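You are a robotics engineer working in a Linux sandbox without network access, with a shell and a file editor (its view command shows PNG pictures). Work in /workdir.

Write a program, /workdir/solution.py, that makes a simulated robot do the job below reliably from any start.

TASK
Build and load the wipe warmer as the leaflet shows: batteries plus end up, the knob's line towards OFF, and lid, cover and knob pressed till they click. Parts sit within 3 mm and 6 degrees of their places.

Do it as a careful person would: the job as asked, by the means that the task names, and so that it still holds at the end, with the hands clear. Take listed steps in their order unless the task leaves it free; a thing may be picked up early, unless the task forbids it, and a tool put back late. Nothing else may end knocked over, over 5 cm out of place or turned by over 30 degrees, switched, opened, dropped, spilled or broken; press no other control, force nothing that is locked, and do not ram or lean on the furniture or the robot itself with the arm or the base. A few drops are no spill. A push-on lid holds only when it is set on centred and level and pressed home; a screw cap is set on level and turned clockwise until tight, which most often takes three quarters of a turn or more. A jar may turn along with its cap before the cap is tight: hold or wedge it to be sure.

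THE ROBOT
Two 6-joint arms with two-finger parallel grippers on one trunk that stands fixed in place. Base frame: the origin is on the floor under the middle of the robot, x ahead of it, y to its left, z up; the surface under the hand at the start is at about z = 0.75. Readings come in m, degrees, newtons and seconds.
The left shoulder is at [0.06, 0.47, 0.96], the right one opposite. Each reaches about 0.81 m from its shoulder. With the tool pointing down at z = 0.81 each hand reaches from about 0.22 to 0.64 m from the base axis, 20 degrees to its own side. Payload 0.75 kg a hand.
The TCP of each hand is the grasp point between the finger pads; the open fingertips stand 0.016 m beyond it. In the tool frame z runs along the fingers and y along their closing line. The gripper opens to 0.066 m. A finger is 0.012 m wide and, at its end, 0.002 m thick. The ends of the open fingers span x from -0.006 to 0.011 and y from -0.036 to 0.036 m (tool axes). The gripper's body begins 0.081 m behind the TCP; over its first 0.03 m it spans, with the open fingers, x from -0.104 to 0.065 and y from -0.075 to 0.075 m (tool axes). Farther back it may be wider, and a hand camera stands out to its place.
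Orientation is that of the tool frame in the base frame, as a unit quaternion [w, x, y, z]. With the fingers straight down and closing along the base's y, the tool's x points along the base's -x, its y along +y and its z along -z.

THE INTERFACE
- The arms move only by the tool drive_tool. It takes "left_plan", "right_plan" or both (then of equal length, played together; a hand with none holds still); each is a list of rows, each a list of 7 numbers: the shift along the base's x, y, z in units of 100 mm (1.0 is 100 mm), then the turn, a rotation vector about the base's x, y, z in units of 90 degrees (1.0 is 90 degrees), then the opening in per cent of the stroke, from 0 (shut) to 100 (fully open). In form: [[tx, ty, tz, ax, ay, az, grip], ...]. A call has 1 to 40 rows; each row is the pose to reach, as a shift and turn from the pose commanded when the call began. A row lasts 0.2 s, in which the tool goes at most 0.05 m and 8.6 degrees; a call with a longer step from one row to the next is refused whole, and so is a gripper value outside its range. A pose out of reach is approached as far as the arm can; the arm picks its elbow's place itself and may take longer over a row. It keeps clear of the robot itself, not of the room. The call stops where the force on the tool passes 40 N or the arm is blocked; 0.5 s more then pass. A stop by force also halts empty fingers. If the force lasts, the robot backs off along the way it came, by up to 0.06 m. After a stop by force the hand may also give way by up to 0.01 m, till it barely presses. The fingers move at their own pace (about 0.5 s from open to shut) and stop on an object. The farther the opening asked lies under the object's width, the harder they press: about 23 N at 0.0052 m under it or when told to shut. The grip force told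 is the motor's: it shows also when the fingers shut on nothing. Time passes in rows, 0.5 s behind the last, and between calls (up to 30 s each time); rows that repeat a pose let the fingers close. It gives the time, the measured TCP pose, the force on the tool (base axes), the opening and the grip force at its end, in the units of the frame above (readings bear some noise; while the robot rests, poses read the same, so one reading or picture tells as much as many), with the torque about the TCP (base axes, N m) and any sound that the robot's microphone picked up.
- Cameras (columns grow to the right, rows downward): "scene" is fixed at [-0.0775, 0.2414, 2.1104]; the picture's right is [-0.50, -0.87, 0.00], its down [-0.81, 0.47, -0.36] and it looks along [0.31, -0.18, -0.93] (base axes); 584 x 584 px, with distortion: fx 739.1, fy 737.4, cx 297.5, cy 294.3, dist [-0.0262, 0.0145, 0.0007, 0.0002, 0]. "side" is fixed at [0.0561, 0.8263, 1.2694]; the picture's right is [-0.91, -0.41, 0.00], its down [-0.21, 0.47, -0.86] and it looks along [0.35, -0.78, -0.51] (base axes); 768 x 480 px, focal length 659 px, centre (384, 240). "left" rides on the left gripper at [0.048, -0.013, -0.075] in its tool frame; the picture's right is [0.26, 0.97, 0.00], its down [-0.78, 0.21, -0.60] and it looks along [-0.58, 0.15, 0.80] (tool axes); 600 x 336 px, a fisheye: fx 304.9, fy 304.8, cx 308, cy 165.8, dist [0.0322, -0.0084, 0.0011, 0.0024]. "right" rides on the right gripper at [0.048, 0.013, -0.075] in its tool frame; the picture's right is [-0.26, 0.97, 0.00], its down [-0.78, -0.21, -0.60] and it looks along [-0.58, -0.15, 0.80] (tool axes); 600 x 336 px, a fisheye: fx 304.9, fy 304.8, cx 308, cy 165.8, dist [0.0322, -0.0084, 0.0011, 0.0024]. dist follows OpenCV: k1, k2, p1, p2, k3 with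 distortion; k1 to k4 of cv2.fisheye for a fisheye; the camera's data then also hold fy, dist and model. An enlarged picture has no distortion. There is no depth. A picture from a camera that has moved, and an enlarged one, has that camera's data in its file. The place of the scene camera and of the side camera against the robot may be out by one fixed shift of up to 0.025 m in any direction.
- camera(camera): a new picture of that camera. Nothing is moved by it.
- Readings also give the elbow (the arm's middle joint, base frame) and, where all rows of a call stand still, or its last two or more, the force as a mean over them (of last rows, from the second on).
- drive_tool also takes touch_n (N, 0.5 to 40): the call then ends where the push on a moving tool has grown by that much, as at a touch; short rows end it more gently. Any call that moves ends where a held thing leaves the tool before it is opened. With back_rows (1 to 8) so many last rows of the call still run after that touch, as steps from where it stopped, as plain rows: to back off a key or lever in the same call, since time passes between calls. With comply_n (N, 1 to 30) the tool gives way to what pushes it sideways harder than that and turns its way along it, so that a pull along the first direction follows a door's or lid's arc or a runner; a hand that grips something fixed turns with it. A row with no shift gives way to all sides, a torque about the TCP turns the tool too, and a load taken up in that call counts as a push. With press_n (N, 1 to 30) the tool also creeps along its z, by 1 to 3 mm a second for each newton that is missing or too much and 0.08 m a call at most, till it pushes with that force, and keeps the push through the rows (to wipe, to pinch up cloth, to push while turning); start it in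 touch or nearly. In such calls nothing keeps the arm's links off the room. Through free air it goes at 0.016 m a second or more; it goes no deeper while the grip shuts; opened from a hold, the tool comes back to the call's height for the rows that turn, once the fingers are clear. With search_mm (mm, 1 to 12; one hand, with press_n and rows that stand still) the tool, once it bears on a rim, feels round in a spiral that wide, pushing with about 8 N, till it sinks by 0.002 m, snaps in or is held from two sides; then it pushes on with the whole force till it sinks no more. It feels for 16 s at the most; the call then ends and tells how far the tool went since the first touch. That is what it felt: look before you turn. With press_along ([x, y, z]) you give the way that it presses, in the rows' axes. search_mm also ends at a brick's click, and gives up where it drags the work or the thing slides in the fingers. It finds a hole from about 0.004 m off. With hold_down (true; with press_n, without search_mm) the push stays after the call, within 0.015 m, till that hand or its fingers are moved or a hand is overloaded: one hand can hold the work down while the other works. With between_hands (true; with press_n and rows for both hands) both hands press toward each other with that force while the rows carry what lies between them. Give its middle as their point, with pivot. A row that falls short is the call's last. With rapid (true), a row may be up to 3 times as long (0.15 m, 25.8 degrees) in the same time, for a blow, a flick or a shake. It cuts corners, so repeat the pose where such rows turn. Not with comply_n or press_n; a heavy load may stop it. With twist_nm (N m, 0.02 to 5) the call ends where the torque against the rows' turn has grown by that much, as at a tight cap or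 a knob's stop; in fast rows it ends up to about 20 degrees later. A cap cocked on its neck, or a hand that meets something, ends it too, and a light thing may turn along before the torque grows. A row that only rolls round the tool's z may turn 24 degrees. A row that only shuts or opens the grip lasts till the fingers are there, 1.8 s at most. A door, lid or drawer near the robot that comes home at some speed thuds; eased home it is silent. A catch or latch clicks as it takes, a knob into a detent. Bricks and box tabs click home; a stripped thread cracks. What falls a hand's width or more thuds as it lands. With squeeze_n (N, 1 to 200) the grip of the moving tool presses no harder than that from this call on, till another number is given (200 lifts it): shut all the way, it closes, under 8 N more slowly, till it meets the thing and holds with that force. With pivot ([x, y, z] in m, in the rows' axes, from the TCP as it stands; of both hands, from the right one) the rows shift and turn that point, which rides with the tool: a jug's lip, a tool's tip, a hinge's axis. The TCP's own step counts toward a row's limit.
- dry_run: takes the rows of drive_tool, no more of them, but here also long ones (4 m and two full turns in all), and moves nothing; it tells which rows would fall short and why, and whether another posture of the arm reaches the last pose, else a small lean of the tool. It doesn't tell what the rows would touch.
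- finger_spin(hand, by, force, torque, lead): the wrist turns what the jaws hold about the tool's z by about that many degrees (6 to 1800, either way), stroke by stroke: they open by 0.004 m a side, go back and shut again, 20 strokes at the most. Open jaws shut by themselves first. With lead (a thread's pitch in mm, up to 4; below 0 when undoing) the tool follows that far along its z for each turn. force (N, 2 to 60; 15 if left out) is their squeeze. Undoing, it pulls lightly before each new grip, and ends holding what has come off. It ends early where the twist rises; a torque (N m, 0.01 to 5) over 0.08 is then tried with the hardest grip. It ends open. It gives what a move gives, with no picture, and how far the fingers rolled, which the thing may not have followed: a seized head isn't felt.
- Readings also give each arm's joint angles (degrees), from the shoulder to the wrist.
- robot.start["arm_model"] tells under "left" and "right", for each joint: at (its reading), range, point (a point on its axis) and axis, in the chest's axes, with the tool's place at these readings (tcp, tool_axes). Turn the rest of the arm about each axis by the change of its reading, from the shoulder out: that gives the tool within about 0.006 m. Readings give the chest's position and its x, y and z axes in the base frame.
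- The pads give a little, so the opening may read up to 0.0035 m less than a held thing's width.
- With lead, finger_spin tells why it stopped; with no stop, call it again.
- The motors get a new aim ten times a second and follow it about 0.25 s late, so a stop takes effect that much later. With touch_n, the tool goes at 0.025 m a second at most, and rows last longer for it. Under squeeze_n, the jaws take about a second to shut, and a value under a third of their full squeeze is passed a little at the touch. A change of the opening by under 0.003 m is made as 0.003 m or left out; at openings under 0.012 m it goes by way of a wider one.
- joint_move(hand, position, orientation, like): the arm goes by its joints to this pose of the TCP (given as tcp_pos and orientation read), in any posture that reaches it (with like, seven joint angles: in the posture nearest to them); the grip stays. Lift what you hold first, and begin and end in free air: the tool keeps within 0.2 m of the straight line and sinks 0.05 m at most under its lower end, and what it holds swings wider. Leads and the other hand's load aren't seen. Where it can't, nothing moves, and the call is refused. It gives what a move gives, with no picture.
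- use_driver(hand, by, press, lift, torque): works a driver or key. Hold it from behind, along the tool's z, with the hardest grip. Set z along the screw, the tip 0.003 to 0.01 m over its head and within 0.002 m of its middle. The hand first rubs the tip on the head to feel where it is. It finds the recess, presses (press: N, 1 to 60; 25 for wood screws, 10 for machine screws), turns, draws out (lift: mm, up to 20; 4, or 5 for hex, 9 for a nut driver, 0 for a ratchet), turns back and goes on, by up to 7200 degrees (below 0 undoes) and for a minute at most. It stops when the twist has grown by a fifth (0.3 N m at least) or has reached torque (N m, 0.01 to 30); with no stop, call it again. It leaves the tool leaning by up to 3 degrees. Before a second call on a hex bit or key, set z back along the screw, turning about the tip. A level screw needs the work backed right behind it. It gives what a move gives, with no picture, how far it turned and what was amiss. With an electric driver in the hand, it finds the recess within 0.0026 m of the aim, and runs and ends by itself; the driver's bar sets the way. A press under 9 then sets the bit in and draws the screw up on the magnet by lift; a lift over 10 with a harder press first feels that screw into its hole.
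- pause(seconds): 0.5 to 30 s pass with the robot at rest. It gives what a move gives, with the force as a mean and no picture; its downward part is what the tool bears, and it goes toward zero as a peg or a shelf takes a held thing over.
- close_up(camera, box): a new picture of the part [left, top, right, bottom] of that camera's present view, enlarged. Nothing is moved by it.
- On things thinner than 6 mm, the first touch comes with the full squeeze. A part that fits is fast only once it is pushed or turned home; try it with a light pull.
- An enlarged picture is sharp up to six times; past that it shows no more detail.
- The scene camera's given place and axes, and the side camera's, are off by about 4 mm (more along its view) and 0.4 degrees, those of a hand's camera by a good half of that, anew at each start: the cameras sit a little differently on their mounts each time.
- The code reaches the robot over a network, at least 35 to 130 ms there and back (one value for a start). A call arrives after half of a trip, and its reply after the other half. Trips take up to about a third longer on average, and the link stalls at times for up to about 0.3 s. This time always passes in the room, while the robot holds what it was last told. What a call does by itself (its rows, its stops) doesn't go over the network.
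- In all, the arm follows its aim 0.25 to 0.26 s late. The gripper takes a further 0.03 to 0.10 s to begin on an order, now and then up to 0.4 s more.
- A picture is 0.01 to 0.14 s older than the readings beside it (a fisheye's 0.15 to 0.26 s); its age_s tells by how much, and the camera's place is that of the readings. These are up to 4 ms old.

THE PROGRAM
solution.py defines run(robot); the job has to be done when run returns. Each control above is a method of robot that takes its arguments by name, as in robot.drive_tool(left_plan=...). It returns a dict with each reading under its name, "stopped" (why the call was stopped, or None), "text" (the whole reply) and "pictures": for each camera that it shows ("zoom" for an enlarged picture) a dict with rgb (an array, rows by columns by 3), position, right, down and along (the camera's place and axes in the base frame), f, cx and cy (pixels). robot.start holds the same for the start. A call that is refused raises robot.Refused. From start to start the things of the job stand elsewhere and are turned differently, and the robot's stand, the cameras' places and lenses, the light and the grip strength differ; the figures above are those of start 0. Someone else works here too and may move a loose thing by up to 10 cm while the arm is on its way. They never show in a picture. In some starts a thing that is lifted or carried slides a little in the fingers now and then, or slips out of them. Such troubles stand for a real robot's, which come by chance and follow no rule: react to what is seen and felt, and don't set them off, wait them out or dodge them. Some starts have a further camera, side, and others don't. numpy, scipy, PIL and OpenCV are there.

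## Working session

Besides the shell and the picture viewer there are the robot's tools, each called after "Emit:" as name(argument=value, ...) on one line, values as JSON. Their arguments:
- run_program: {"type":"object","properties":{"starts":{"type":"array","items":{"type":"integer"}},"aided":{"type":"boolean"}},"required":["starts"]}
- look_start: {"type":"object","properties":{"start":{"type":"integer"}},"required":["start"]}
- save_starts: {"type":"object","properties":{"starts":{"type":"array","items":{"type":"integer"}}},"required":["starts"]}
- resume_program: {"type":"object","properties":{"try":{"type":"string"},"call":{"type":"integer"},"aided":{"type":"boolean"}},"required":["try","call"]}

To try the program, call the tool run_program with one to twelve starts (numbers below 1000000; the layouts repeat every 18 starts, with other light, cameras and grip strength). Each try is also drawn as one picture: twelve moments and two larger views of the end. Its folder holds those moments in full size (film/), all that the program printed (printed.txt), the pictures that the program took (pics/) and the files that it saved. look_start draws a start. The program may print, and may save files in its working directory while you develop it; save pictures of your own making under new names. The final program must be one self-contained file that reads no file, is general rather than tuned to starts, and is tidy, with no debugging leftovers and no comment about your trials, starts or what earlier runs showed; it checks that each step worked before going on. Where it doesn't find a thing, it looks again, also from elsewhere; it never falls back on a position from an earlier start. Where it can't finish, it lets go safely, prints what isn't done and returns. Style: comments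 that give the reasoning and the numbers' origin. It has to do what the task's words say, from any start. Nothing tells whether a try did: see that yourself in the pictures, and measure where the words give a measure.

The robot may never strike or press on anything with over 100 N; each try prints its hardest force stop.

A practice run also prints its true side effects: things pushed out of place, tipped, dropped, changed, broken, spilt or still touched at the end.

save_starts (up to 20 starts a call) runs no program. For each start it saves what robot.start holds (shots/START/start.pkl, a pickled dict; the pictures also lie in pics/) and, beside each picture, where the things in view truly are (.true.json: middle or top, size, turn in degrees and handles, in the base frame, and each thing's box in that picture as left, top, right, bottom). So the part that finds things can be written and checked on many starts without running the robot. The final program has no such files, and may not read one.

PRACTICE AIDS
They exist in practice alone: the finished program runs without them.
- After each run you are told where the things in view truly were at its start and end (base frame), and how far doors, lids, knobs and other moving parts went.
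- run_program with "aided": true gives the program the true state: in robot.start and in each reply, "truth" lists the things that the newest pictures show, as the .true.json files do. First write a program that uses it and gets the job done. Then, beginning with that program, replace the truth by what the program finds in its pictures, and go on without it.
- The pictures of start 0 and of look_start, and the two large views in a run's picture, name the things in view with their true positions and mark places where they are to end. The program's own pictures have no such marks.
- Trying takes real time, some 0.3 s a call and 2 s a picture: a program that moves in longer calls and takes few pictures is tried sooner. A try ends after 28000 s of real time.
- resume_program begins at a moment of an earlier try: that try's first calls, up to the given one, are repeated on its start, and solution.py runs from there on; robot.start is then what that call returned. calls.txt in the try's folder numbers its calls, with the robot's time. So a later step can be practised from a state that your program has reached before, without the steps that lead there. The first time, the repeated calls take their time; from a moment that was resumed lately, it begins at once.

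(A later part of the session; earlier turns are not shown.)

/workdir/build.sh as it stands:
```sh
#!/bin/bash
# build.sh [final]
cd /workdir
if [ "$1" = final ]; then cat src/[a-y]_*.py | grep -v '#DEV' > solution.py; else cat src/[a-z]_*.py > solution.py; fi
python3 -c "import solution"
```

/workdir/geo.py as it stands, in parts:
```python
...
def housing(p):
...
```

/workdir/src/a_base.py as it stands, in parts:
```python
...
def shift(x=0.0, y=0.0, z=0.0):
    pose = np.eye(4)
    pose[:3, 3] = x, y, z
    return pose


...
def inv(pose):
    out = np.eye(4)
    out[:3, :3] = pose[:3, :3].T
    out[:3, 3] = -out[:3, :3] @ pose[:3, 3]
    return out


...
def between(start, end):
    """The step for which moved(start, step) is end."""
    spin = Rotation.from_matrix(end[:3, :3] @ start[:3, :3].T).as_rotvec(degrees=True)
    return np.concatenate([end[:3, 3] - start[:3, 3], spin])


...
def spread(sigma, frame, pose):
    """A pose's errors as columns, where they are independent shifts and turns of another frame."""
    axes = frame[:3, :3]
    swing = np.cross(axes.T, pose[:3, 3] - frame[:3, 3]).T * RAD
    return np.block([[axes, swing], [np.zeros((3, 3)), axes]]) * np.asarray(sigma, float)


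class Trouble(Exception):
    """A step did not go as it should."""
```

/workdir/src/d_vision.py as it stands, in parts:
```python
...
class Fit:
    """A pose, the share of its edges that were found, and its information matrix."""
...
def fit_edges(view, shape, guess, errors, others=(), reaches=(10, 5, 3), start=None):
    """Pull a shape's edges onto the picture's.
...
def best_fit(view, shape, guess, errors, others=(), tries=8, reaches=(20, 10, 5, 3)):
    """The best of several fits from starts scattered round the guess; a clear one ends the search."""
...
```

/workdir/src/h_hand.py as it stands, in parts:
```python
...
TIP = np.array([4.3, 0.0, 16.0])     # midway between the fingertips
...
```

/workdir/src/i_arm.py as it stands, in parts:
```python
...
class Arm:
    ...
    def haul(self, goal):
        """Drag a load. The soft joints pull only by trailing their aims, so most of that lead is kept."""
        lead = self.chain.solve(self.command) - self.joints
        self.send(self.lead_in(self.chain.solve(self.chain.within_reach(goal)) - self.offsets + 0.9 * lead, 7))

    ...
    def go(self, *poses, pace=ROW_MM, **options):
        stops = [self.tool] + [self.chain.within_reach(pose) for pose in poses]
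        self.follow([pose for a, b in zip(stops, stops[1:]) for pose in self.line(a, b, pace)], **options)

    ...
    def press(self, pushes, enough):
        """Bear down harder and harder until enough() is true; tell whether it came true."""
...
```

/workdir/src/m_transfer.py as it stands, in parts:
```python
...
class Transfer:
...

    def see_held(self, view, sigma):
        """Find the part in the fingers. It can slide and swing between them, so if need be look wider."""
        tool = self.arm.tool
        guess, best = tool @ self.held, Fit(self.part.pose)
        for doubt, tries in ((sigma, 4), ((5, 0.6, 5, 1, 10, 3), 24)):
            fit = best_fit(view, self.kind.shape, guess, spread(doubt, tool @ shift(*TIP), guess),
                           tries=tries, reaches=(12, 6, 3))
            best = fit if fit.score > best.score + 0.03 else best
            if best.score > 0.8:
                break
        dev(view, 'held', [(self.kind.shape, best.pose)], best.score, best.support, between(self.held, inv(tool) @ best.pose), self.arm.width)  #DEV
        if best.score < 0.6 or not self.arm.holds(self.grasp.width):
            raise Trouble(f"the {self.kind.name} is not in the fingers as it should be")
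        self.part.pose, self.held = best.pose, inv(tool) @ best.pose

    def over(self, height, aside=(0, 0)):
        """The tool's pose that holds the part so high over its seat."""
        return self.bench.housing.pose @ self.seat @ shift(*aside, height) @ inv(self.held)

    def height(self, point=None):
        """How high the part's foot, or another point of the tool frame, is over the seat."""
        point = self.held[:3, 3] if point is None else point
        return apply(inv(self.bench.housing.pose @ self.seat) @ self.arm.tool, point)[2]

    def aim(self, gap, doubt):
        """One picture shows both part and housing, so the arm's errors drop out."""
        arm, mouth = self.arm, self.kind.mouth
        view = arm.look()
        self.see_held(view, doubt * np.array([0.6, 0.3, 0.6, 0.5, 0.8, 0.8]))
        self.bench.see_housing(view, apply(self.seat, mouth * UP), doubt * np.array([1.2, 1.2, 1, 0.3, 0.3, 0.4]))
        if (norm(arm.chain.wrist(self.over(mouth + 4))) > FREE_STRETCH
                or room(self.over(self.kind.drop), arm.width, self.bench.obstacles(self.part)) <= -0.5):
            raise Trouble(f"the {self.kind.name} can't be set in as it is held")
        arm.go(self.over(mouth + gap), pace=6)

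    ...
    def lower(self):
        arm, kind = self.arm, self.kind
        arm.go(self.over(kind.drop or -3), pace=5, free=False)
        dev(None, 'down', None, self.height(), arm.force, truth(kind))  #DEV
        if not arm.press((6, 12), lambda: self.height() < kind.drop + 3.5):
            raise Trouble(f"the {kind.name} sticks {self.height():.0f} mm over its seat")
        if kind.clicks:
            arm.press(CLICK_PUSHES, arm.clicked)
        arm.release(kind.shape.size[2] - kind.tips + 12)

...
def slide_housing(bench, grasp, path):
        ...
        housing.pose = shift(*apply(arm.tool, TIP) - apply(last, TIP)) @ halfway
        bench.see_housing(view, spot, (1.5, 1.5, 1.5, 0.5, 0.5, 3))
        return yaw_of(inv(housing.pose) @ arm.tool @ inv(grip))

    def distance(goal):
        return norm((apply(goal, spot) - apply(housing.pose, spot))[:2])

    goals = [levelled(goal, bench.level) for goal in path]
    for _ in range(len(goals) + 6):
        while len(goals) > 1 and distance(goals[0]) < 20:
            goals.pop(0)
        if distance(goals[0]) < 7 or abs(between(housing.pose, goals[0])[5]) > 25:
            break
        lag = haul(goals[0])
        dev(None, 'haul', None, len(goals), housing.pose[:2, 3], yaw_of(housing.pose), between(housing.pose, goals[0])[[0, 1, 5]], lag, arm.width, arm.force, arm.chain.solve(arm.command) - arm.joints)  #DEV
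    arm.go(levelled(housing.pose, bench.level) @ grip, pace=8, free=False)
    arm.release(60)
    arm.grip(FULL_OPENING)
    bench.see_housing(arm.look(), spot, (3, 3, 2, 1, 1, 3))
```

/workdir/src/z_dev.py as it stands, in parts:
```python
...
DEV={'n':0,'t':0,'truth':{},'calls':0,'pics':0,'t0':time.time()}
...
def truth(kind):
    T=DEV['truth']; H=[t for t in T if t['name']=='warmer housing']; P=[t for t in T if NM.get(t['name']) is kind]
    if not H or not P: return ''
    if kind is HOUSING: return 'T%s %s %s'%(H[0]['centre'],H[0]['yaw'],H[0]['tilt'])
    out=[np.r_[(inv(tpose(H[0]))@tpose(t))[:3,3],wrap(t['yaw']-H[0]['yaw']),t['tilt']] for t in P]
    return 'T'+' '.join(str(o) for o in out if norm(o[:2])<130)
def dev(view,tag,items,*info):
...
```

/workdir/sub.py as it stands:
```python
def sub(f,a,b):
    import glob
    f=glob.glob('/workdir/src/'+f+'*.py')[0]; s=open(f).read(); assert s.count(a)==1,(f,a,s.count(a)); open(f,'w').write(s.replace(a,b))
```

View /workdir/runs/014_start56/film.png

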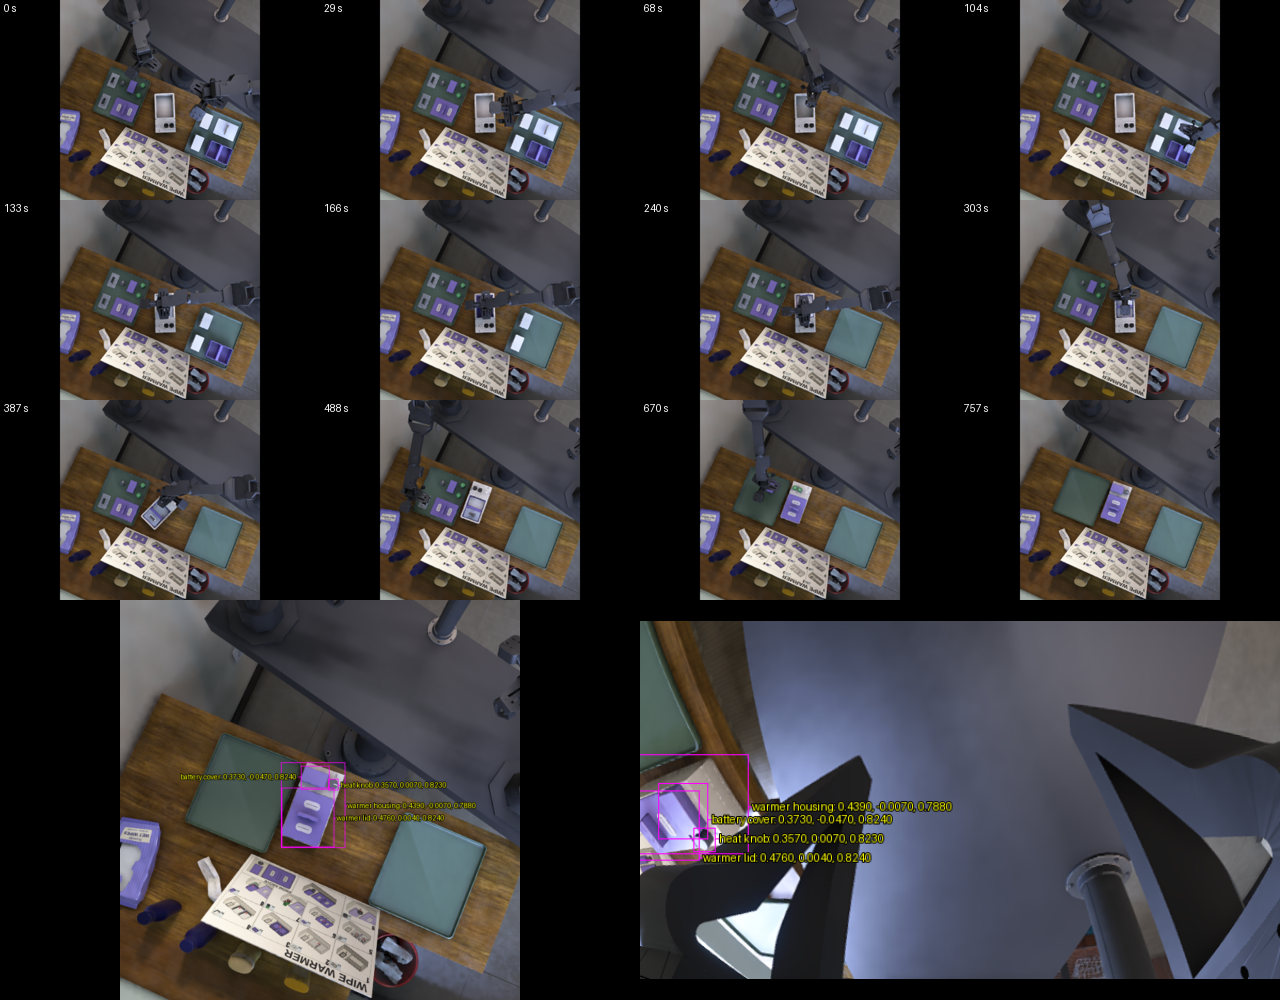

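```bash
cd /workdir && awk '/^c211/,/^c287/' runs/014_start68/log.txt | cut -c1-260; echo; for s in 62 56 63 68; do echo "#### $s"; grep -E "hop|=====|push|down|tamp" runs/014_start$s/log.txt | cut -c1-170; done
```

```text
c211 419s v074 hous 0.96 216.84 [ 0.4 0.2 0.1 -0.1 0. -0.3]
c211 419s v075 sits 0.96 319.96 [ 0. -0.4 1.6 0.3 0.2 -0.3] T[-37.3 -0.2 58. 0. 0. ]
c211 419s ===== battery right 0.32 0.00 26
c213 425s v076 part 0.91 89.17 [-0.2 2. -0.1 -0.1 -0.1 0. ]
c215 428s v077 part 0.73 126.70 [ 0.2 -0.5 -1.2 -0.3 0.6 -0. ]
c219 434s v078 held 0.84 88.30 [ 0.2 0.2 -1.6 -0.4 -1.2 0. ] 24.50
c219 434s v079 hous 0.88 283.18 [ 1.5 -0.1 -0. 0.1 0.1 0. ]
c221 438s v080 held 0.82 85.52 [ 0.1 0.2 -0.3 -0.3 -0. 0. ] 24.50
c221 438s v081 hous 0.87 273.39 [-0.3 -0.4 -0.3 -0. -0.1 -0. ]
c225 445s hop 0 [-0.2 0.1 -5.7] [1.3 0.6 1.2] T[75.1 4.5 64. 9. 0. ]
c226 447s down 8.93 [-0.6 0.5 1.8] T[74.1 4.4 37. 9. 0. ]
c231 456s tamp -0.62 [1.2 1.7 6.6] T[75. 5.5 28. 15. 0. ]
c235 460s v082 hous 0.84 379.00 [ 0.1 0.1 0.2 0.1 -0.2 -0. ]
c235 460s v083 sits 0.92 48.79 [ 0.7 0.4 -2.2 -0.3 0.2 -0. ] T[76. 5.6 28. 15. 0. ]
c235 460s ===== battery right 0.34 0.00 26
c237 465s v084 part 0.87 86.44 [-0.2 1.1 -0.4 0.1 -0. 0. ]
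c239 468s v085 part 0.74 109.23 [-0.2 -0.5 -1. -0.4 0.9 0. ]
c243 474s v086 held 0.80 82.19 [-0.7 -0.6 -2.3 0.9 -2.1 0.1] 24.50
c243 474s v087 hous 0.86 345.07 [-0. 0.5 0.5 -0.1 -0.6 0.1]
c245 478s v088 held 0.82 87.72 [ 4. 0.1 -0.2 -0.3 5.7 0.2] 24.50
c245 478s v089 hous 0.87 285.98 [-0.5 -0.4 -0.5 -0.1 -0. -0.1]
c251 488s hop 0 [-0.9 0.3 -5.6] [0.8 0.2 1.8] T[76. 5.6 28. 15. 0. ] [ 73.8 35.6 63. -26. 5. ]
c252 491s down 34.01 [-4.9 -6.3 29.8] T[75. 5.5 28. 15. 0. ] [ 72.4 38.4 64. -26. 2. ]
c253 492s push 6 [1.4 0.9 4.3] 24.50
c254 494s push 12 [ 0.8 -0.6 9.2] 24.50
PRINT Battery, attempt 1: the battery sticks 34 mm over its seat
c263 512s v090 findh [0.96, 0.43, 0.46, 0.34]
c265 512s found [] 0.94 2 1
c265 512s ===== battery right 0.34 0.00 26
c267 535s v091 part 0.93 92.12 [-0.4 1.6 0.1 0.1 0. -0. ]
c269 537s v092 part 0.84 121.33 [-0.1 -0.5 0.1 0.2 -0.3 -0. ]
c273 544s v093 held 0.78 80.94 [ 0.6 -0.1 0.1 -0.3 1.6 0.1] 24.50
c273 544s v094 hous 0.87 363.50 [ 0.3 -1.4 0.1 -0.1 -0.4 -0.2]
c275 547s v095 held 0.79 81.90 [-0.3 0.1 0.2 -0. -0.2 0. ] 24.50
c275 547s v096 hous 0.86 310.45 [-0. -0. 0.2 -0. -0.3 0. ]
c277 552s hop 0 [ 0.3 0.1 -7.1] [0.1 0.1 0.6] T[75. 5.5 28. 15. 0. ] [74.9 34.8 64. -3. 2. ]
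c278 555s down 8.49 [0.7 1.1 0.6] T[75. 5.5 28. 15. 0. ] [74.9 34.8 38. -3. 2. ]
c283 563s tamp -1.11 [-0.5 0.2 3.5] T[75. 5.5 28. 15. 0. ] [75.7 35.9 28. -7. 0. ]
c287 568s v097 hous 0.85 350.08 [ 0.1 0.2 -0.3 0. -0. -0.1]

#### 62
c25 69s ===== heater plate left 0.09 0.00 5
c37 110s hop 0 [ 0.9 0.2 -7.3] [ 2. -1.7 1.1] T[ -37. -0.3 56. -180. 1. ]
c38 113s down 0.21 [-0.7 1.7 5.6] T[ -38. -0.3 8. -180. 0. ]
c44 120s ===== twin tub left 0.09 0.00 15.20
c57 149s hop 0 [-0.6 0.4 -7. ] [-0.2 -0.3 0.6] T[ -39. -0.4 56. -180. 1. ]
c58 152s down 0.47 [-0.1 0.3 6.9] T[ -39. -0.4 12. -180. 1. ]
c64 159s ===== wipe stack left 0.72 0.00 53
c78 186s hop 0 [ 1.2 -0.2 -6.1] [ 1.8 -0.7 0.4] T[ -72. -0.5 49. -180. 1. ]
c79 188s down 29.08 [-4.4 6.5 -0.4] T[ -72. -0.5 44. -180. 1. ]
c84 197s tamp -0.12 [-0.2 -1.2 5.4] T[ -71.1 0.5 16. -180. 0. ]
c88 202s ===== wipe stack left 0.68 0.00 53
c101 228s hop 0 [ 0.1 0.7 -5.2] [ 0.7 -0.4 2. ] T[ -2. 0.9 51. -180. 0. ] [ -71.1 0.5 16. -180. 0. ]
c102 229s down 30.62 [-4.8 4.2 -0.5] T[ -3. -1.1 47. -180. 0. ] [ -71.1 0.5 16. -180. 0. ]
c107 238s tamp -0.38 [ 1.7 -1.7 4.9] T[ -2. -0.1 16. -180. 0. ] [ -71.1 0.5 16. -180. 0. ]
c111 243s ===== press plate right 1.35 10.00 44
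c129 283s hop 0 [ 0.4 -0.6 -5. ] [1.1 1.2 0.3] T[ -73. -0.5 50. -180. 1. ]
c130 285s down 0.48 [-1.9 -0.5 4.3] T[ -73. -0.5 46. -180. 1. ]
c220 404s ===== press plate right 1.45 10.00 22
c233 438s hop 0 [-0.9 -0.5 -4.6] [-0.7 -0.6 1. ] T[ -3.1 -0.5 51. -180. 0. ] [ -74.1 -0.1 46. -180. 0. ]
c234 440s down -0.69 [1.3 2.2 6.8] T[ -3.1 -0.5 46. 179. 0. ] [ -74.1 -0.1 46. -180. 0. ]
c240 447s ===== lid right 3.63 20.00 12
c257 488s hop 0 [ 0.4 -0.8 -4.6] [2. 2.2 4.9] T[ -37.7 -0.5 59. -180. 1. ]
c258 490s down 1.25 [-0.2 -1.1 6.8] T[ -37.7 -0.5 59. -180. 1. ]
c259 491s push 10 [4.8 6.3 9.1] 11.00
c260 493s push 16 [ 6.2 10.7 14.7] 11.20
c266 500s ===== battery right 0.35 0.00 26
c280 525s hop 0 [ 1.4 0.9 -5. ] [1.2 2.3 1.7] T[ 74.7 3.1 65. 114. 1. ]
c281 527s down 8.95 [0.7 2.4 1.2] T[ 75.8 3.9 37. 114. 1. ]
c286 535s tamp -0.53 [1.3 0.9 3.7] T[ 75.8 3.9 28. 112. 0. ]
c290 540s ===== battery right 0.33 0.00 26
c302 562s hop 0 [-0.2 -0.3 -6.6] [0.9 1.7 1.5] T[ 76.3 35.3 64. 120. 1. ] [ 75.8 3.9 28. 112. 0. ]
c303 564s down 8.55 [-0.6 -0.4 1.6] T[ 76.1 34.3 38. 120. 1. ] [ 75.8 3.9 28. 112. 0. ]
c308 572s tamp -0.77 [-0.8 -0.5 2.8] T[ 75.1 34.5 28. 120. 0. ] [ 75.8 3.9 28. 112. 0. ]
c312 577s ===== battery cover right 0.11 0.00 43
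c325 603s hop 0 [ 0.2 -0.5 -1.8] [-1.3 -3.4 6.8] T[ 76. 22.1 68. -180. 1. ]
c331 612s hop 1 [-0.6 -0.3 -1.9] [0.7 0. 8.9] T[ 75. 22.3 68. -180. 1. ]
c334 618s hop 2 [-0. -1.9 -3.3] [-1.3 0.1 3.5] T[ 75.7 20.2 66. -180. 2. ]
c335 619s down 0.33 [1.9 5.1 8.4] T[ 75.7 20.2 64. -180. 2. ]
c336 621s push 10 [-1. -0.2 6.2] 41.80
c337 622s push 16 [-0.5 -0.9 14.2] 41.80
c338 624s push 22 [ 2.2 4.8 21. ] 41.80
c339 626s push 27 [ 3.5 7. 24. ] 41.80
c345 633s ===== knob right 1.08 5.00 27
c357 658s hop 0 [ 0.4 0.3 -6.6] [0. 1.7 1.9] T[ 74.8 -36.5 68. -1. 0. ]
c358 659s down 2.51 [-2.4 -4.4 8. ] T[ 74.8 -36.5 65. -1. 1. ]
c359 661s push 10 [0.7 0.4 8.5] 26.80
c360 662s push 16 [-1. 0.7 16.3] 26.80
c361 664s push 22 [ 0.9 1.5 20.2] 26.80
#### 56
c25 74s ===== heater plate left 0.13 0.00 5
c42 122s hop 0 [-0.2 0. -6.7] [ 1.5 -2.1 -0.3] T[ -37.8 0.3 57. -180. 0. ]
c43 126s down 0.09 [ 2.5 -2.3 8.1] T[ -38.4 -0.4 8. -180. 0. ]
c49 133s ===== twin tub left 0.15 5.00 15.20
c62 161s hop 0 [ 0.4 0.9 -6.9] [ 1.1 -1.9 1.9] T[ -37.2 1.1 57. -180. 0. ]
c63 164s down -0.31 [-1. 2.3 3.7] T[ -37.2 1.1 12. -180. 0. ]
c69 171s ===== wipe stack left 0.68 0.00 53
c84 202s hop 0 [-0.8 0.2 -5.2] [0.3 0.1 0.7] T[ -73.4 0.2 51. -180. 0. ]
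c85 204s down 30.40 [ 0.5 -2. 0.8] T[ -73.4 0.2 46. -180. 0. ]
c90 212s tamp -0.43 [ 2.2 -3.5 8.3] T[ -72. 0.4 16. -180. 0. ]
c94 218s ===== wipe stack left 0.78 0.00 53
c106 244s hop 0 [-0.7 1.9 -6.4] [-2.3 2.5 1.9] T[ -3. 1.1 48. -180. 1. ] [ -72.6 -0.4 16. -180. 0. ]
c107 245s down 30.23 [-7.9 6.3 -0.5] T[ -2.2 0.4 45. -180. 1. ] [ -72. 0.4 16. -180. 0. ]
c112 254s tamp 0.14 [ 1.6 -1.6 4.6] T[ -1.4 -0.2 16. -180. 0. ] [ -72. 0.4 16. -180. 0. ]
c116 259s ===== press plate right 1.08 10.00 44
c130 295s hop 0 [-0.9 -0.1 -6.3] [1. 1.7 0.8] T[ -73.4 0.2 48. -179. 1. ]
c131 297s down 0.72 [-6. -8.2 3. ] T[ -73.4 0.2 46. -179. 0. ]
c259 480s ===== press plate right 1.72 15.00 22
c275 512s hop 0 [ 0.2 -0. -4.6] [0.4 1.6 0.6] T[ -73.8 0.3 46. -180. 0. ] [ -2.9 0.8 51. -180. 0. ]
c276 514s down 0.04 [-6.9 -6.1 1.2] T[ -73.8 0.3 46. -180. 0. ] [ -2.9 0.8 46. -180. 0. ]
c282 521s ===== lid right 4.56 20.59 12
c299 561s hop 0 [-0.9 -0.1 -1.9] [ 0.6 -1.1 6. ] T[ -38.9 -1.3 61. -180. 0. ]
c302 566s hop 1 [-0.5 0.5 -3.9] [-8.4 -8.1 1.9] T[ -38.6 -0.4 59. -180. 0. ]
c303 568s down 1.99 [-4.7 -6. 1.5] T[ -38.6 -0.4 59. -180. 0. ]
c304 570s push 10 [-6. -2.7 6.8] 11.10
c305 571s push 16 [-3.8 -0.1 15. ] 11.50
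c306 573s push 22 [-3.6 -0.5 20.1] 11.50
c312 580s ===== battery right 0.33 0.00 26
c329 610s hop 0 [ 0.2 0.9 -6. ] [0.1 1. 1.7] T[74.9 3.5 64. 98. 0. ] [ 4.6 114.1 4. 88. 0. ]
c330 612s down 7.35 [-0.7 -2. 1.2] T[75.1 4.5 36. 98. 1. ] [ 4.6 114.1 4. 88. 0. ]
c335 621s tamp -0.88 [-1.7 -3.9 2.9] T[75.4 5.4 28. 99. 0. ] [ 4.6 114.1 4. 88. 0. ]
c339 625s ===== battery right 0.34 0.00 26
c352 649s hop 0 [-0.5 0.1 -5.6] [ 0.8 -0.5 1.3] T[75.4 5.4 28. 99. 0. ] [ 75.4 34.5 64. 127. 1. ]
c353 651s down 9.35 [0.6 1.4 0.8] T[75.4 5.4 28. 99. 0. ] [ 75.4 34.5 37. 127. 1. ]
c358 659s tamp -0.01 [-0.6 -0.3 3.5] T[75.4 5.4 28. 99. 0. ] [ 75.4 34.5 28. 127. 0. ]
c362 664s ===== battery cover right 0.13 0.00 43
c374 689s hop 0 [ 0.2 -2.2 -5.2] [0.6 1.5 4. ] T[ 74.5 20.3 64. -180. 1. ]
c375 691s down 0.31 [0.6 2.5 8. ] T[ 74.5 20.3 64. -180. 1. ]
c376 692s push 10 [-1.6 0.6 7.3] 41.80
c377 694s push 16 [ 3.3 5.5 13.1] 42.20
c383 701s ===== knob right 0.75 0.00 27
c397 729s hop 0 [-0.6 -1.3 -1.4] [1.7 0.8 7.8] T[ 73.7 -36.7 74. -1. 3. ]
c399 733s hop 1 [ 0.4 -1.3 -4.9] [0.6 0.1 1.8] T[ 74.7 -37. 70. -1. 4. ]
c400 735s down 1.90 [-2.8 -2.5 5.3] T[ 74.7 -37. 65. -1. 3. ]
c401 737s push 10 [3.9 4.1 9.6] 27.00
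c402 739s push 16 [ 1. 2.7 16.3] 27.00
c403 740s push 22 [ 2.7 2.3 22. ] 27.00
#### 63
c25 72s ===== heater plate left 0.02 0.00 5
c39 115s hop 0 [-0.1 0.3 -6. ] [ 2.2 -1.5 0.2] T[ -38.2 0.6 58. -180. 0. ]
c40 118s down -0.23 [-0.2 0.2 6.7] T[ -37.5 -0.2 8. -180. 0. ]
c46 126s ===== twin tub left 0.01 0.00 15.20
c60 156s hop 0 [ 0. -0.1 -5.7] [ 0.5 -0.8 1.1] T[ -38.2 0.6 58. -180. 0. ]
c61 159s down 0.09 [ 0.6 -0.9 4.7] T[ -37.5 -0.2 12. -180. 0. ]
c67 167s ===== wipe stack left 0.61 0.00 53
c83 197s hop 0 [ 1.4 1.2 -8.2] [0. 1.1 0.2] T[ -72.2 1. 47. -180. 1. ]
c84 199s down 28.10 [-3.1 6.5 0.1] T[ -72.1 2.4 43. -180. 1. ]
c89 208s tamp -0.34 [ 0.3 -0.1 3.4] T[ -71.4 1.6 16. -180. 0. ]
c93 213s ===== wipe stack left 0.64 0.00 53
c105 240s hop 0 [-0.6 0.4 -6.2] [ 0.9 -0.8 1.3] T[ -3.6 -0.5 49. -180. 1. ] [ -71.4 1.6 16. -180. 0. ]
c106 241s down 29.73 [ 0.2 -0.1 1.6] T[ -3.5 0.9 45. -180. 1. ] [ -71.4 1.6 16. -180. 0. ]
c111 251s tamp 0.29 [ 0.6 -0.6 3.6] T[ -3.6 -0.5 16. -180. 0. ] [ -71.4 1.6 16. -180. 0. ]
c115 256s ===== press plate right 0.29 0.00 22
c130 296s hop 0 [-0.7 0.4 -5.9] [0.5 1.5 1.1] T[-72.9 0.3 49. 0. 0. ]
c131 298s down 0.86 [-1. -3.8 8.6] T[-72.9 0.3 46. 0. 0. ]
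c137 305s ===== press plate right 2.34 15.00 44
c150 334s hop 0 [-0.2 -0.5 -7.7] [0.5 2.8 0.7] T[ -2.8 0.1 46. -180. 5. ] [-72.9 0.3 46. 0. 0. ]
c151 335s down 1.31 [0.8 0.5 3.6] T[ -1.4 0.1 46. -180. 4. ] [-72.9 0.3 46. 0. 0. ]
c241 464s ===== lid right 1.60 15.00 12
c255 501s hop 0 [ 0.2 -0.6 -4.5] [-0.2 -0.2 3.5] T[-37.9 0.5 59. 0. 0. ]
c256 503s down 1.49 [-0.8 -2.9 3.6] T[-38.8 0.8 59. 0. 0. ]
c257 504s push 10 [ 1.2 2.6 10.9] 11.20
c258 506s push 16 [ 0.2 -3.9 14. ] 11.20
c259 508s push 22 [ 1. -2.5 20. ] 11.60
c265 515s ===== battery right 0.33 0.00 26
c277 539s hop 0 [-0.2 0.9 -5.6] [1.3 0.9 0.1] T[ 72.9 4.7 64. -10. 0. ]
c278 541s down 7.54 [1. 2. 1.3] T[ 75.1 5.2 35. -10. 0. ]
c283 549s tamp -1.14 [0.9 1.5 2.9] T[ 75.1 5.2 28. -17. 0. ]
c287 554s ===== battery right 0.37 0.00 26
c299 578s hop 0 [ 0.3 -0.2 -6.6] [ 2.5 1.8 -0.2] T[74.8 35.1 63. 8. 0. ] [ 75.1 5.2 28. -17. 0. ]
c300 580s down 8.93 [0.2 0.9 1.2] T[74.8 35.1 37. 8. 0. ] [ 75.1 5.2 28. -17. 0. ]
c305 589s tamp -1.03 [-0.3 -0.9 1.8] T[74.8 35.1 28. 10. 0. ] [ 75.1 5.2 28. -17. 0. ]
c309 593s ===== battery cover right 0.10 0.00 43
c322 617s hop 0 [ 0.5 -1.1 -2.4] [0. 1.1 6.6] T[73.6 21. 68. 0. 1. ]
c325 622s hop 1 [ 0.7 -0.7 -2.2] [-0.3 -3.1 5.4] T[73.6 21. 68. 0. 0. ]
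c328 628s hop 2 [ 0.8 -0.3 -2.3] [-1.3 -1.8 6.5] T[73.6 21. 68. 0. 1. ]
c333 636s hop 3 [ 0.5 0.2 -2.2] [ 1. 2.6 10.1] T[73.4 20. 69. 0. 1. ]
c336 641s hop 4 [-1. -0.1 -5.7] [-0.5 -1. 3.1] T[75.6 20.5 65. 0. 1. ]
c337 642s down 0.28 [-6.8 -9.3 4.6] T[74.6 20.8 65. 0. 1. ]
c338 644s push 10 [ 1.5 2.1 10.2] 42.20
c339 646s push 16 [ 2.9 3.4 15.7] 42.20
c340 647s push 22 [ 2. 3.6 22. ] 42.20
c346 655s ===== knob right 0.09 0.00 27
c358 678s hop 0 [ 0.5 0.2 -6.2] [0.7 0.7 2.2] T[ 74.9 -35.8 69. 0. 1. ]
c359 680s down 1.60 [ 1. -0.5 7.9] T[ 74.9 -35.8 65. 0. 0. ]
c360 682s push 10 [ 0.7 1. 10.9] 27.10
c361 683s push 16 [ 0.3 0. 14.2] 27.10
c362 685s push 22 [ 1. 1.5 19.7] 27.10
c363 687s push 27 [ 1.3 2.5 22.5] 27.10
#### 68
c50 118s ===== heater plate left 0.33 5.00 5
c64 151s hop 0 [-0. 0.2 -8.2] [ 0. -1.7 0.8] T[-37.3 -0.2 54. 0. 1. ]
c65 154s down 1.33 [ 0.4 -1.3 9.9] T[-37.5 0.8 8. 0. 0. ]
c71 161s ===== twin tub left 2.37 5.00 15.20
c83 187s hop 0 [-0.5 0.5 -7.1] [0.1 0.1 0.2] T[ -37.3 -0.2 56. -180. 0. ]
c84 190s down 1.07 [ 0.8 -0.2 6.2] T[ -37.3 -0.2 12. -180. 0. ]
c90 198s ===== wipe stack left 0.67 0.00 53
c102 221s hop 0 [ 0.7 0.1 -6.2] [ 0.9 -0.7 0.5] T[-72.7 -0.1 49. 0. 2. ]
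c103 222s down 28.92 [-2.9 3.9 0.3] T[-73.5 -1.2 44. 0. 2. ]
c108 231s tamp -0.33 [-1.5 1.2 3.4] T[-74.7 -0.4 16. 0. 0. ]
c112 236s ===== wipe stack left 2.55 15.00 53
c128 269s hop 0 [-0.2 0.5 -6.9] [0. 0.5 1.3] T[-73.7 -0.3 16. 0. 0. ] [-3.8 -1.5 46. 0. 2. ]
c129 270s down 28.26 [ 3.1 -5.9 -1.5] T[-74.7 -0.4 16. 0. 0. ] [-3.8 -1.5 42. 0. 2. ]
c134 280s tamp 2.24 [-0.8 1.7 5.2] T[-74.7 -0.4 16. 1. 0. ] [-2.8 -1.4 16. 0. 0. ]
c138 284s ===== press plate right 1.48 10.00 44
c155 324s hop 0 [-0.5 0.9 -6.4] [1. 2.2 0.8] T[-72.6 -1.1 48. 0. 0. ]
c156 325s down 1.05 [-2.4 -3. 5.3] T[-72.6 -1.1 46. 0. 0. ]
c162 332s ===== press plate right 0.16 0.00 22
c175 362s hop 0 [-0.4 0.5 -6.4] [1.4 1.8 0.3] T[-72.6 -1.1 46. 0. 0. ] [-3. -0.4 49. 0. 1. ]
c176 363s down -0.25 [-0.7 0.9 4.1] T[-72.6 -1.1 46. 0. 0. ] [-3.1 0.6 46. 0. 0. ]
c182 370s ===== lid right 0.69 5.00 12
c198 400s hop 0 [ 0.7 -0.3 -1.3] [ 1.2 3.7 10.2] T[-38.5 0.7 61. 0. 0. ]
c201 405s hop 1 [-0.2 0.3 -4.2] [1.6 2.6 8.5] T[-38.5 0.7 59. 0. 0. ]
c202 406s down 1.83 [ -9.5 -12.8 6.1] T[-38.5 0.7 59. 0. 0. ]
c203 408s push 10 [ 0.3 -0.3 10.4] 11.20
c204 409s push 16 [ 2.8 1.8 15.2] 11.00
c205 411s push 22 [ 3.7 2.3 20.9] 11.00
c211 419s ===== battery right 0.32 0.00 26
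c225 445s hop 0 [-0.2 0.1 -5.7] [1.3 0.6 1.2] T[75.1 4.5 64. 9. 0. ]
c226 447s down 8.93 [-0.6 0.5 1.8] T[74.1 4.4 37. 9. 0. ]
c231 456s tamp -0.62 [1.2 1.7 6.6] T[75. 5.5 28. 15. 0. ]
c235 460s ===== battery right 0.34 0.00 26
c251 488s hop 0 [-0.9 0.3 -5.6] [0.8 0.2 1.8] T[76. 5.6 28. 15. 0. ] [ 73.8 35.6 63. -26. 5. ]
c252 491s down 34.01 [-4.9 -6.3 29.8] T[75. 5.5 28. 15. 0. ] [ 72.4 38.4 64. -26. 2. ]
c253 492s push 6 [1.4 0.9 4.3] 24.50
c254 494s push 12 [ 0.8 -0.6 9.2] 24.50
c265 512s ===== battery right 0.34 0.00 26
c277 552s hop 0 [ 0.3 0.1 -7.1] [0.1 0.1 0.6] T[75. 5.5 28. 15. 0. ] [74.9 34.8 64. -3. 2. ]
c278 555s down 8.49 [0.7 1.1 0.6] T[75. 5.5 28. 15. 0. ] [74.9 34.8 38. -3. 2. ]
c283 563s tamp -1.11 [-0.5 0.2 3.5] T[75. 5.5 28. 15. 0. ] [75.7 35.9 28. -7. 0. ]
c287 568s ===== battery cover right 0.19 0.00 43
c299 589s hop 0 [ 0.6 -0.3 -2.4] [-0.6 -0.6 7.3] T[73.9 20.5 68. 0. 1. ]
c302 594s hop 1 [-0.2 -0.1 -3.1] [ 0.7 -0.7 5.3] T[74.9 20.6 67. 0. 1. ]
c303 596s down 2.72 [-1.7 -0.7 10.3] T[74.9 20.6 67. 0. 1. ]
c304 597s push 10 [2.3 2.1 7.6] 42.00
c305 599s push 16 [ 1.1 0.1 13.8] 42.00
c311 606s ===== knob right 0.17 0.00 27
c323 628s hop 0 [-0.8 1.1 -0.9] [ 0.9 -0.4 11.3] T[ 74.6 -35. 75. -1. 2. ]
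c326 633s hop 1 [-0. 0.7 -1.6] [ 1.2 0.2 11.4] T[ 74.6 -35. 74. -1. 1. ]
c329 639s hop 2 [ 0.6 0.3 -6.1] [-0.2 -0.3 1.1] T[ 74.7 -35.9 69. -1. 2. ]
c330 640s down 1.14 [-0.1 -2.7 10.5] T[ 74.6 -35. 65. -1. 2. ]
c331 642s push 10 [ 0.2 -0.2 10.9] 27.00
c332 643s push 16 [ 0.4 -0.2 14.8] 27.00
c333 645s push 22 [ 0.8 0.4 19.8] 26.80
```

```bash
cd /workdir && python3 - <<'E'
import cv2
ims=[cv2.imread(f'runs/014_start68/{n}.jpg') for n in ('v086_held','v088_held')]
ims=[cv2.resize(i[250:550,150:450],None,fx=2.5,fy=2.5,interpolation=cv2.INTER_CUBIC) for i in ims]
cv2.imwrite('tmp/a.png',cv2.hconcat(ims))
E
ls runs/014_start68/pics | sed -n 1,10p; ls runs/014_start68/pics | wc -l
```

```text
000_left.json
000_left.png
000_right.json
000_right.png
000_scene.json
000_scene.png
000_side.json
000_side.png
003_zoom.json
003_zoom.png
182
```

View /workdir/tmp/a.png

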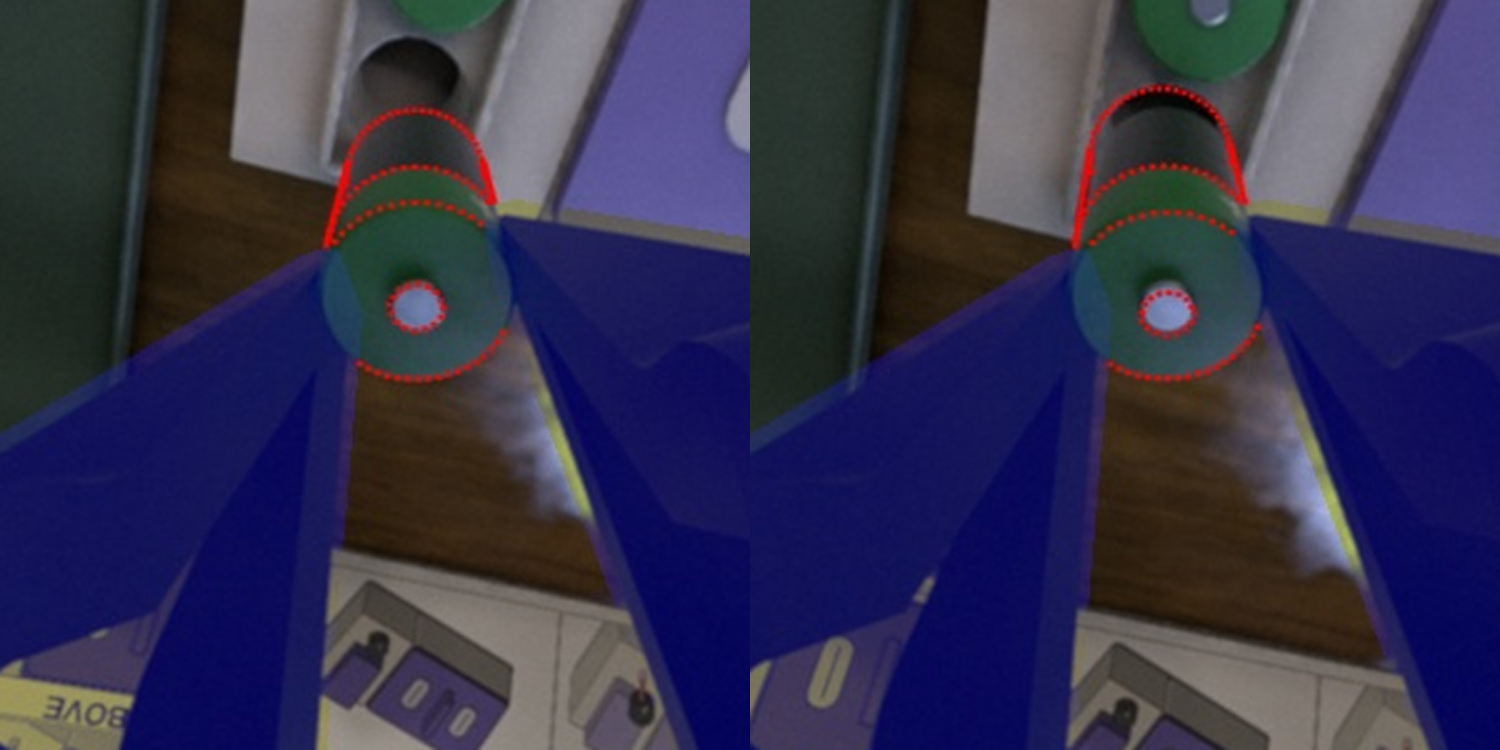

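```bash
cd /workdir && python3 - <<'E'
from sub import sub
sub('m_', '''        tool = self.arm.tool
        guess, best = tool @ self.held, Fit(self.part.pose)
        for doubt, tries in ((sigma, 4), ((5, 0.6, 5, 1, 10, 3), 24)):
            fit = best_fit(view, self.kind.shape, guess, spread(doubt, tool @ shift(*TIP), guess),
                           tries=tries, reaches=(12, 6, 3))
            best = fit if fit.score > best.score + 0.03 else best
            if best.score > 0.8:
                break
''', '''        tool, shape = self.arm.tool, self.kind.shape
        guess, tips = tool @ self.held, tool @ shift(*TIP)
        best = fit_edges(view, shape, guess, spread(sigma, tips, guess), reaches=reaches)
        if best.score < 0.85:
            # Edges behind the part can pass for its own, so a far fit has to be clearly better.
            far = best_fit(view, shape, guess, spread((5, 0.6, 5, 1, 10, 3), tips, guess), (), 24, (12, 6, 3))
            dev(None, 'far', None, best.score, far.score, between(self.held, inv(tool) @ far.pose))  #DEV
            best = far if far.score > best.score + 0.1 else best
''')
sub('m_', '''    def see_held(self, view, sigma):''', '''    def see_held(self, view, sigma, reaches):''')
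sub('m_', '''        self.see_held(view, doubt * np.array([0.6, 0.3, 0.6, 0.5, 0.8, 0.8]))''',
 '''        self.see_held(view, doubt * np.array([0.6, 0.3, 0.6, 0.5, 0.8, 0.8]), (int(5 * doubt), 5, 3))''')
sub('m_', '''        arm.go(self.over(kind.drop or -3), pace=5, free=False)
        dev(None, 'down', None, self.height(), arm.force, truth(kind))  #DEV
        if not arm.press((6, 12), lambda: self.height() < kind.drop + 3.5):
            raise Trouble(f"the {kind.name} sticks {self.height():.0f} mm over its seat")
''', '''        # The arm pushes with 1.2 N for each mm that it is held back, so a stage is 15 mm at most.
        start = self.height()
        for goal in np.linspace(start, kind.drop, int(abs(start - kind.drop) / 15) + 2)[1:]:
            arm.go(self.over(goal or -3), pace=5, free=False)
            dev(None, 'down', None, self.height(), arm.force, truth(kind))  #DEV
            if not arm.press((6, 12), lambda: self.height() < goal + 3.5):
                raise Trouble(f"the {kind.name} sticks {self.height():.0f} mm over its seat")
''')
sub('m_', '''    for _ in range(len(goals) + 6):
        while len(goals) > 1 and distance(goals[0]) < 20:
            goals.pop(0)
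        if distance(goals[0]) < 7 or abs(between(housing.pose, goals[0])[5]) > 25:
            break
        lag = haul(goals[0])
''', '''    pulls = 0
    while pulls < 7:
        while len(goals) > 1 and distance(goals[0]) < 20:
            goals, pulls = goals[1:], 0
        if distance(goals[0]) < 8 or abs(between(housing.pose, goals[0])[5]) > 25:
            break
        lag, pulls = haul(goals[0]), pulls + 1
''')
E
./build.sh; cp -r src bak/src_015
```

```text
(no output)
```

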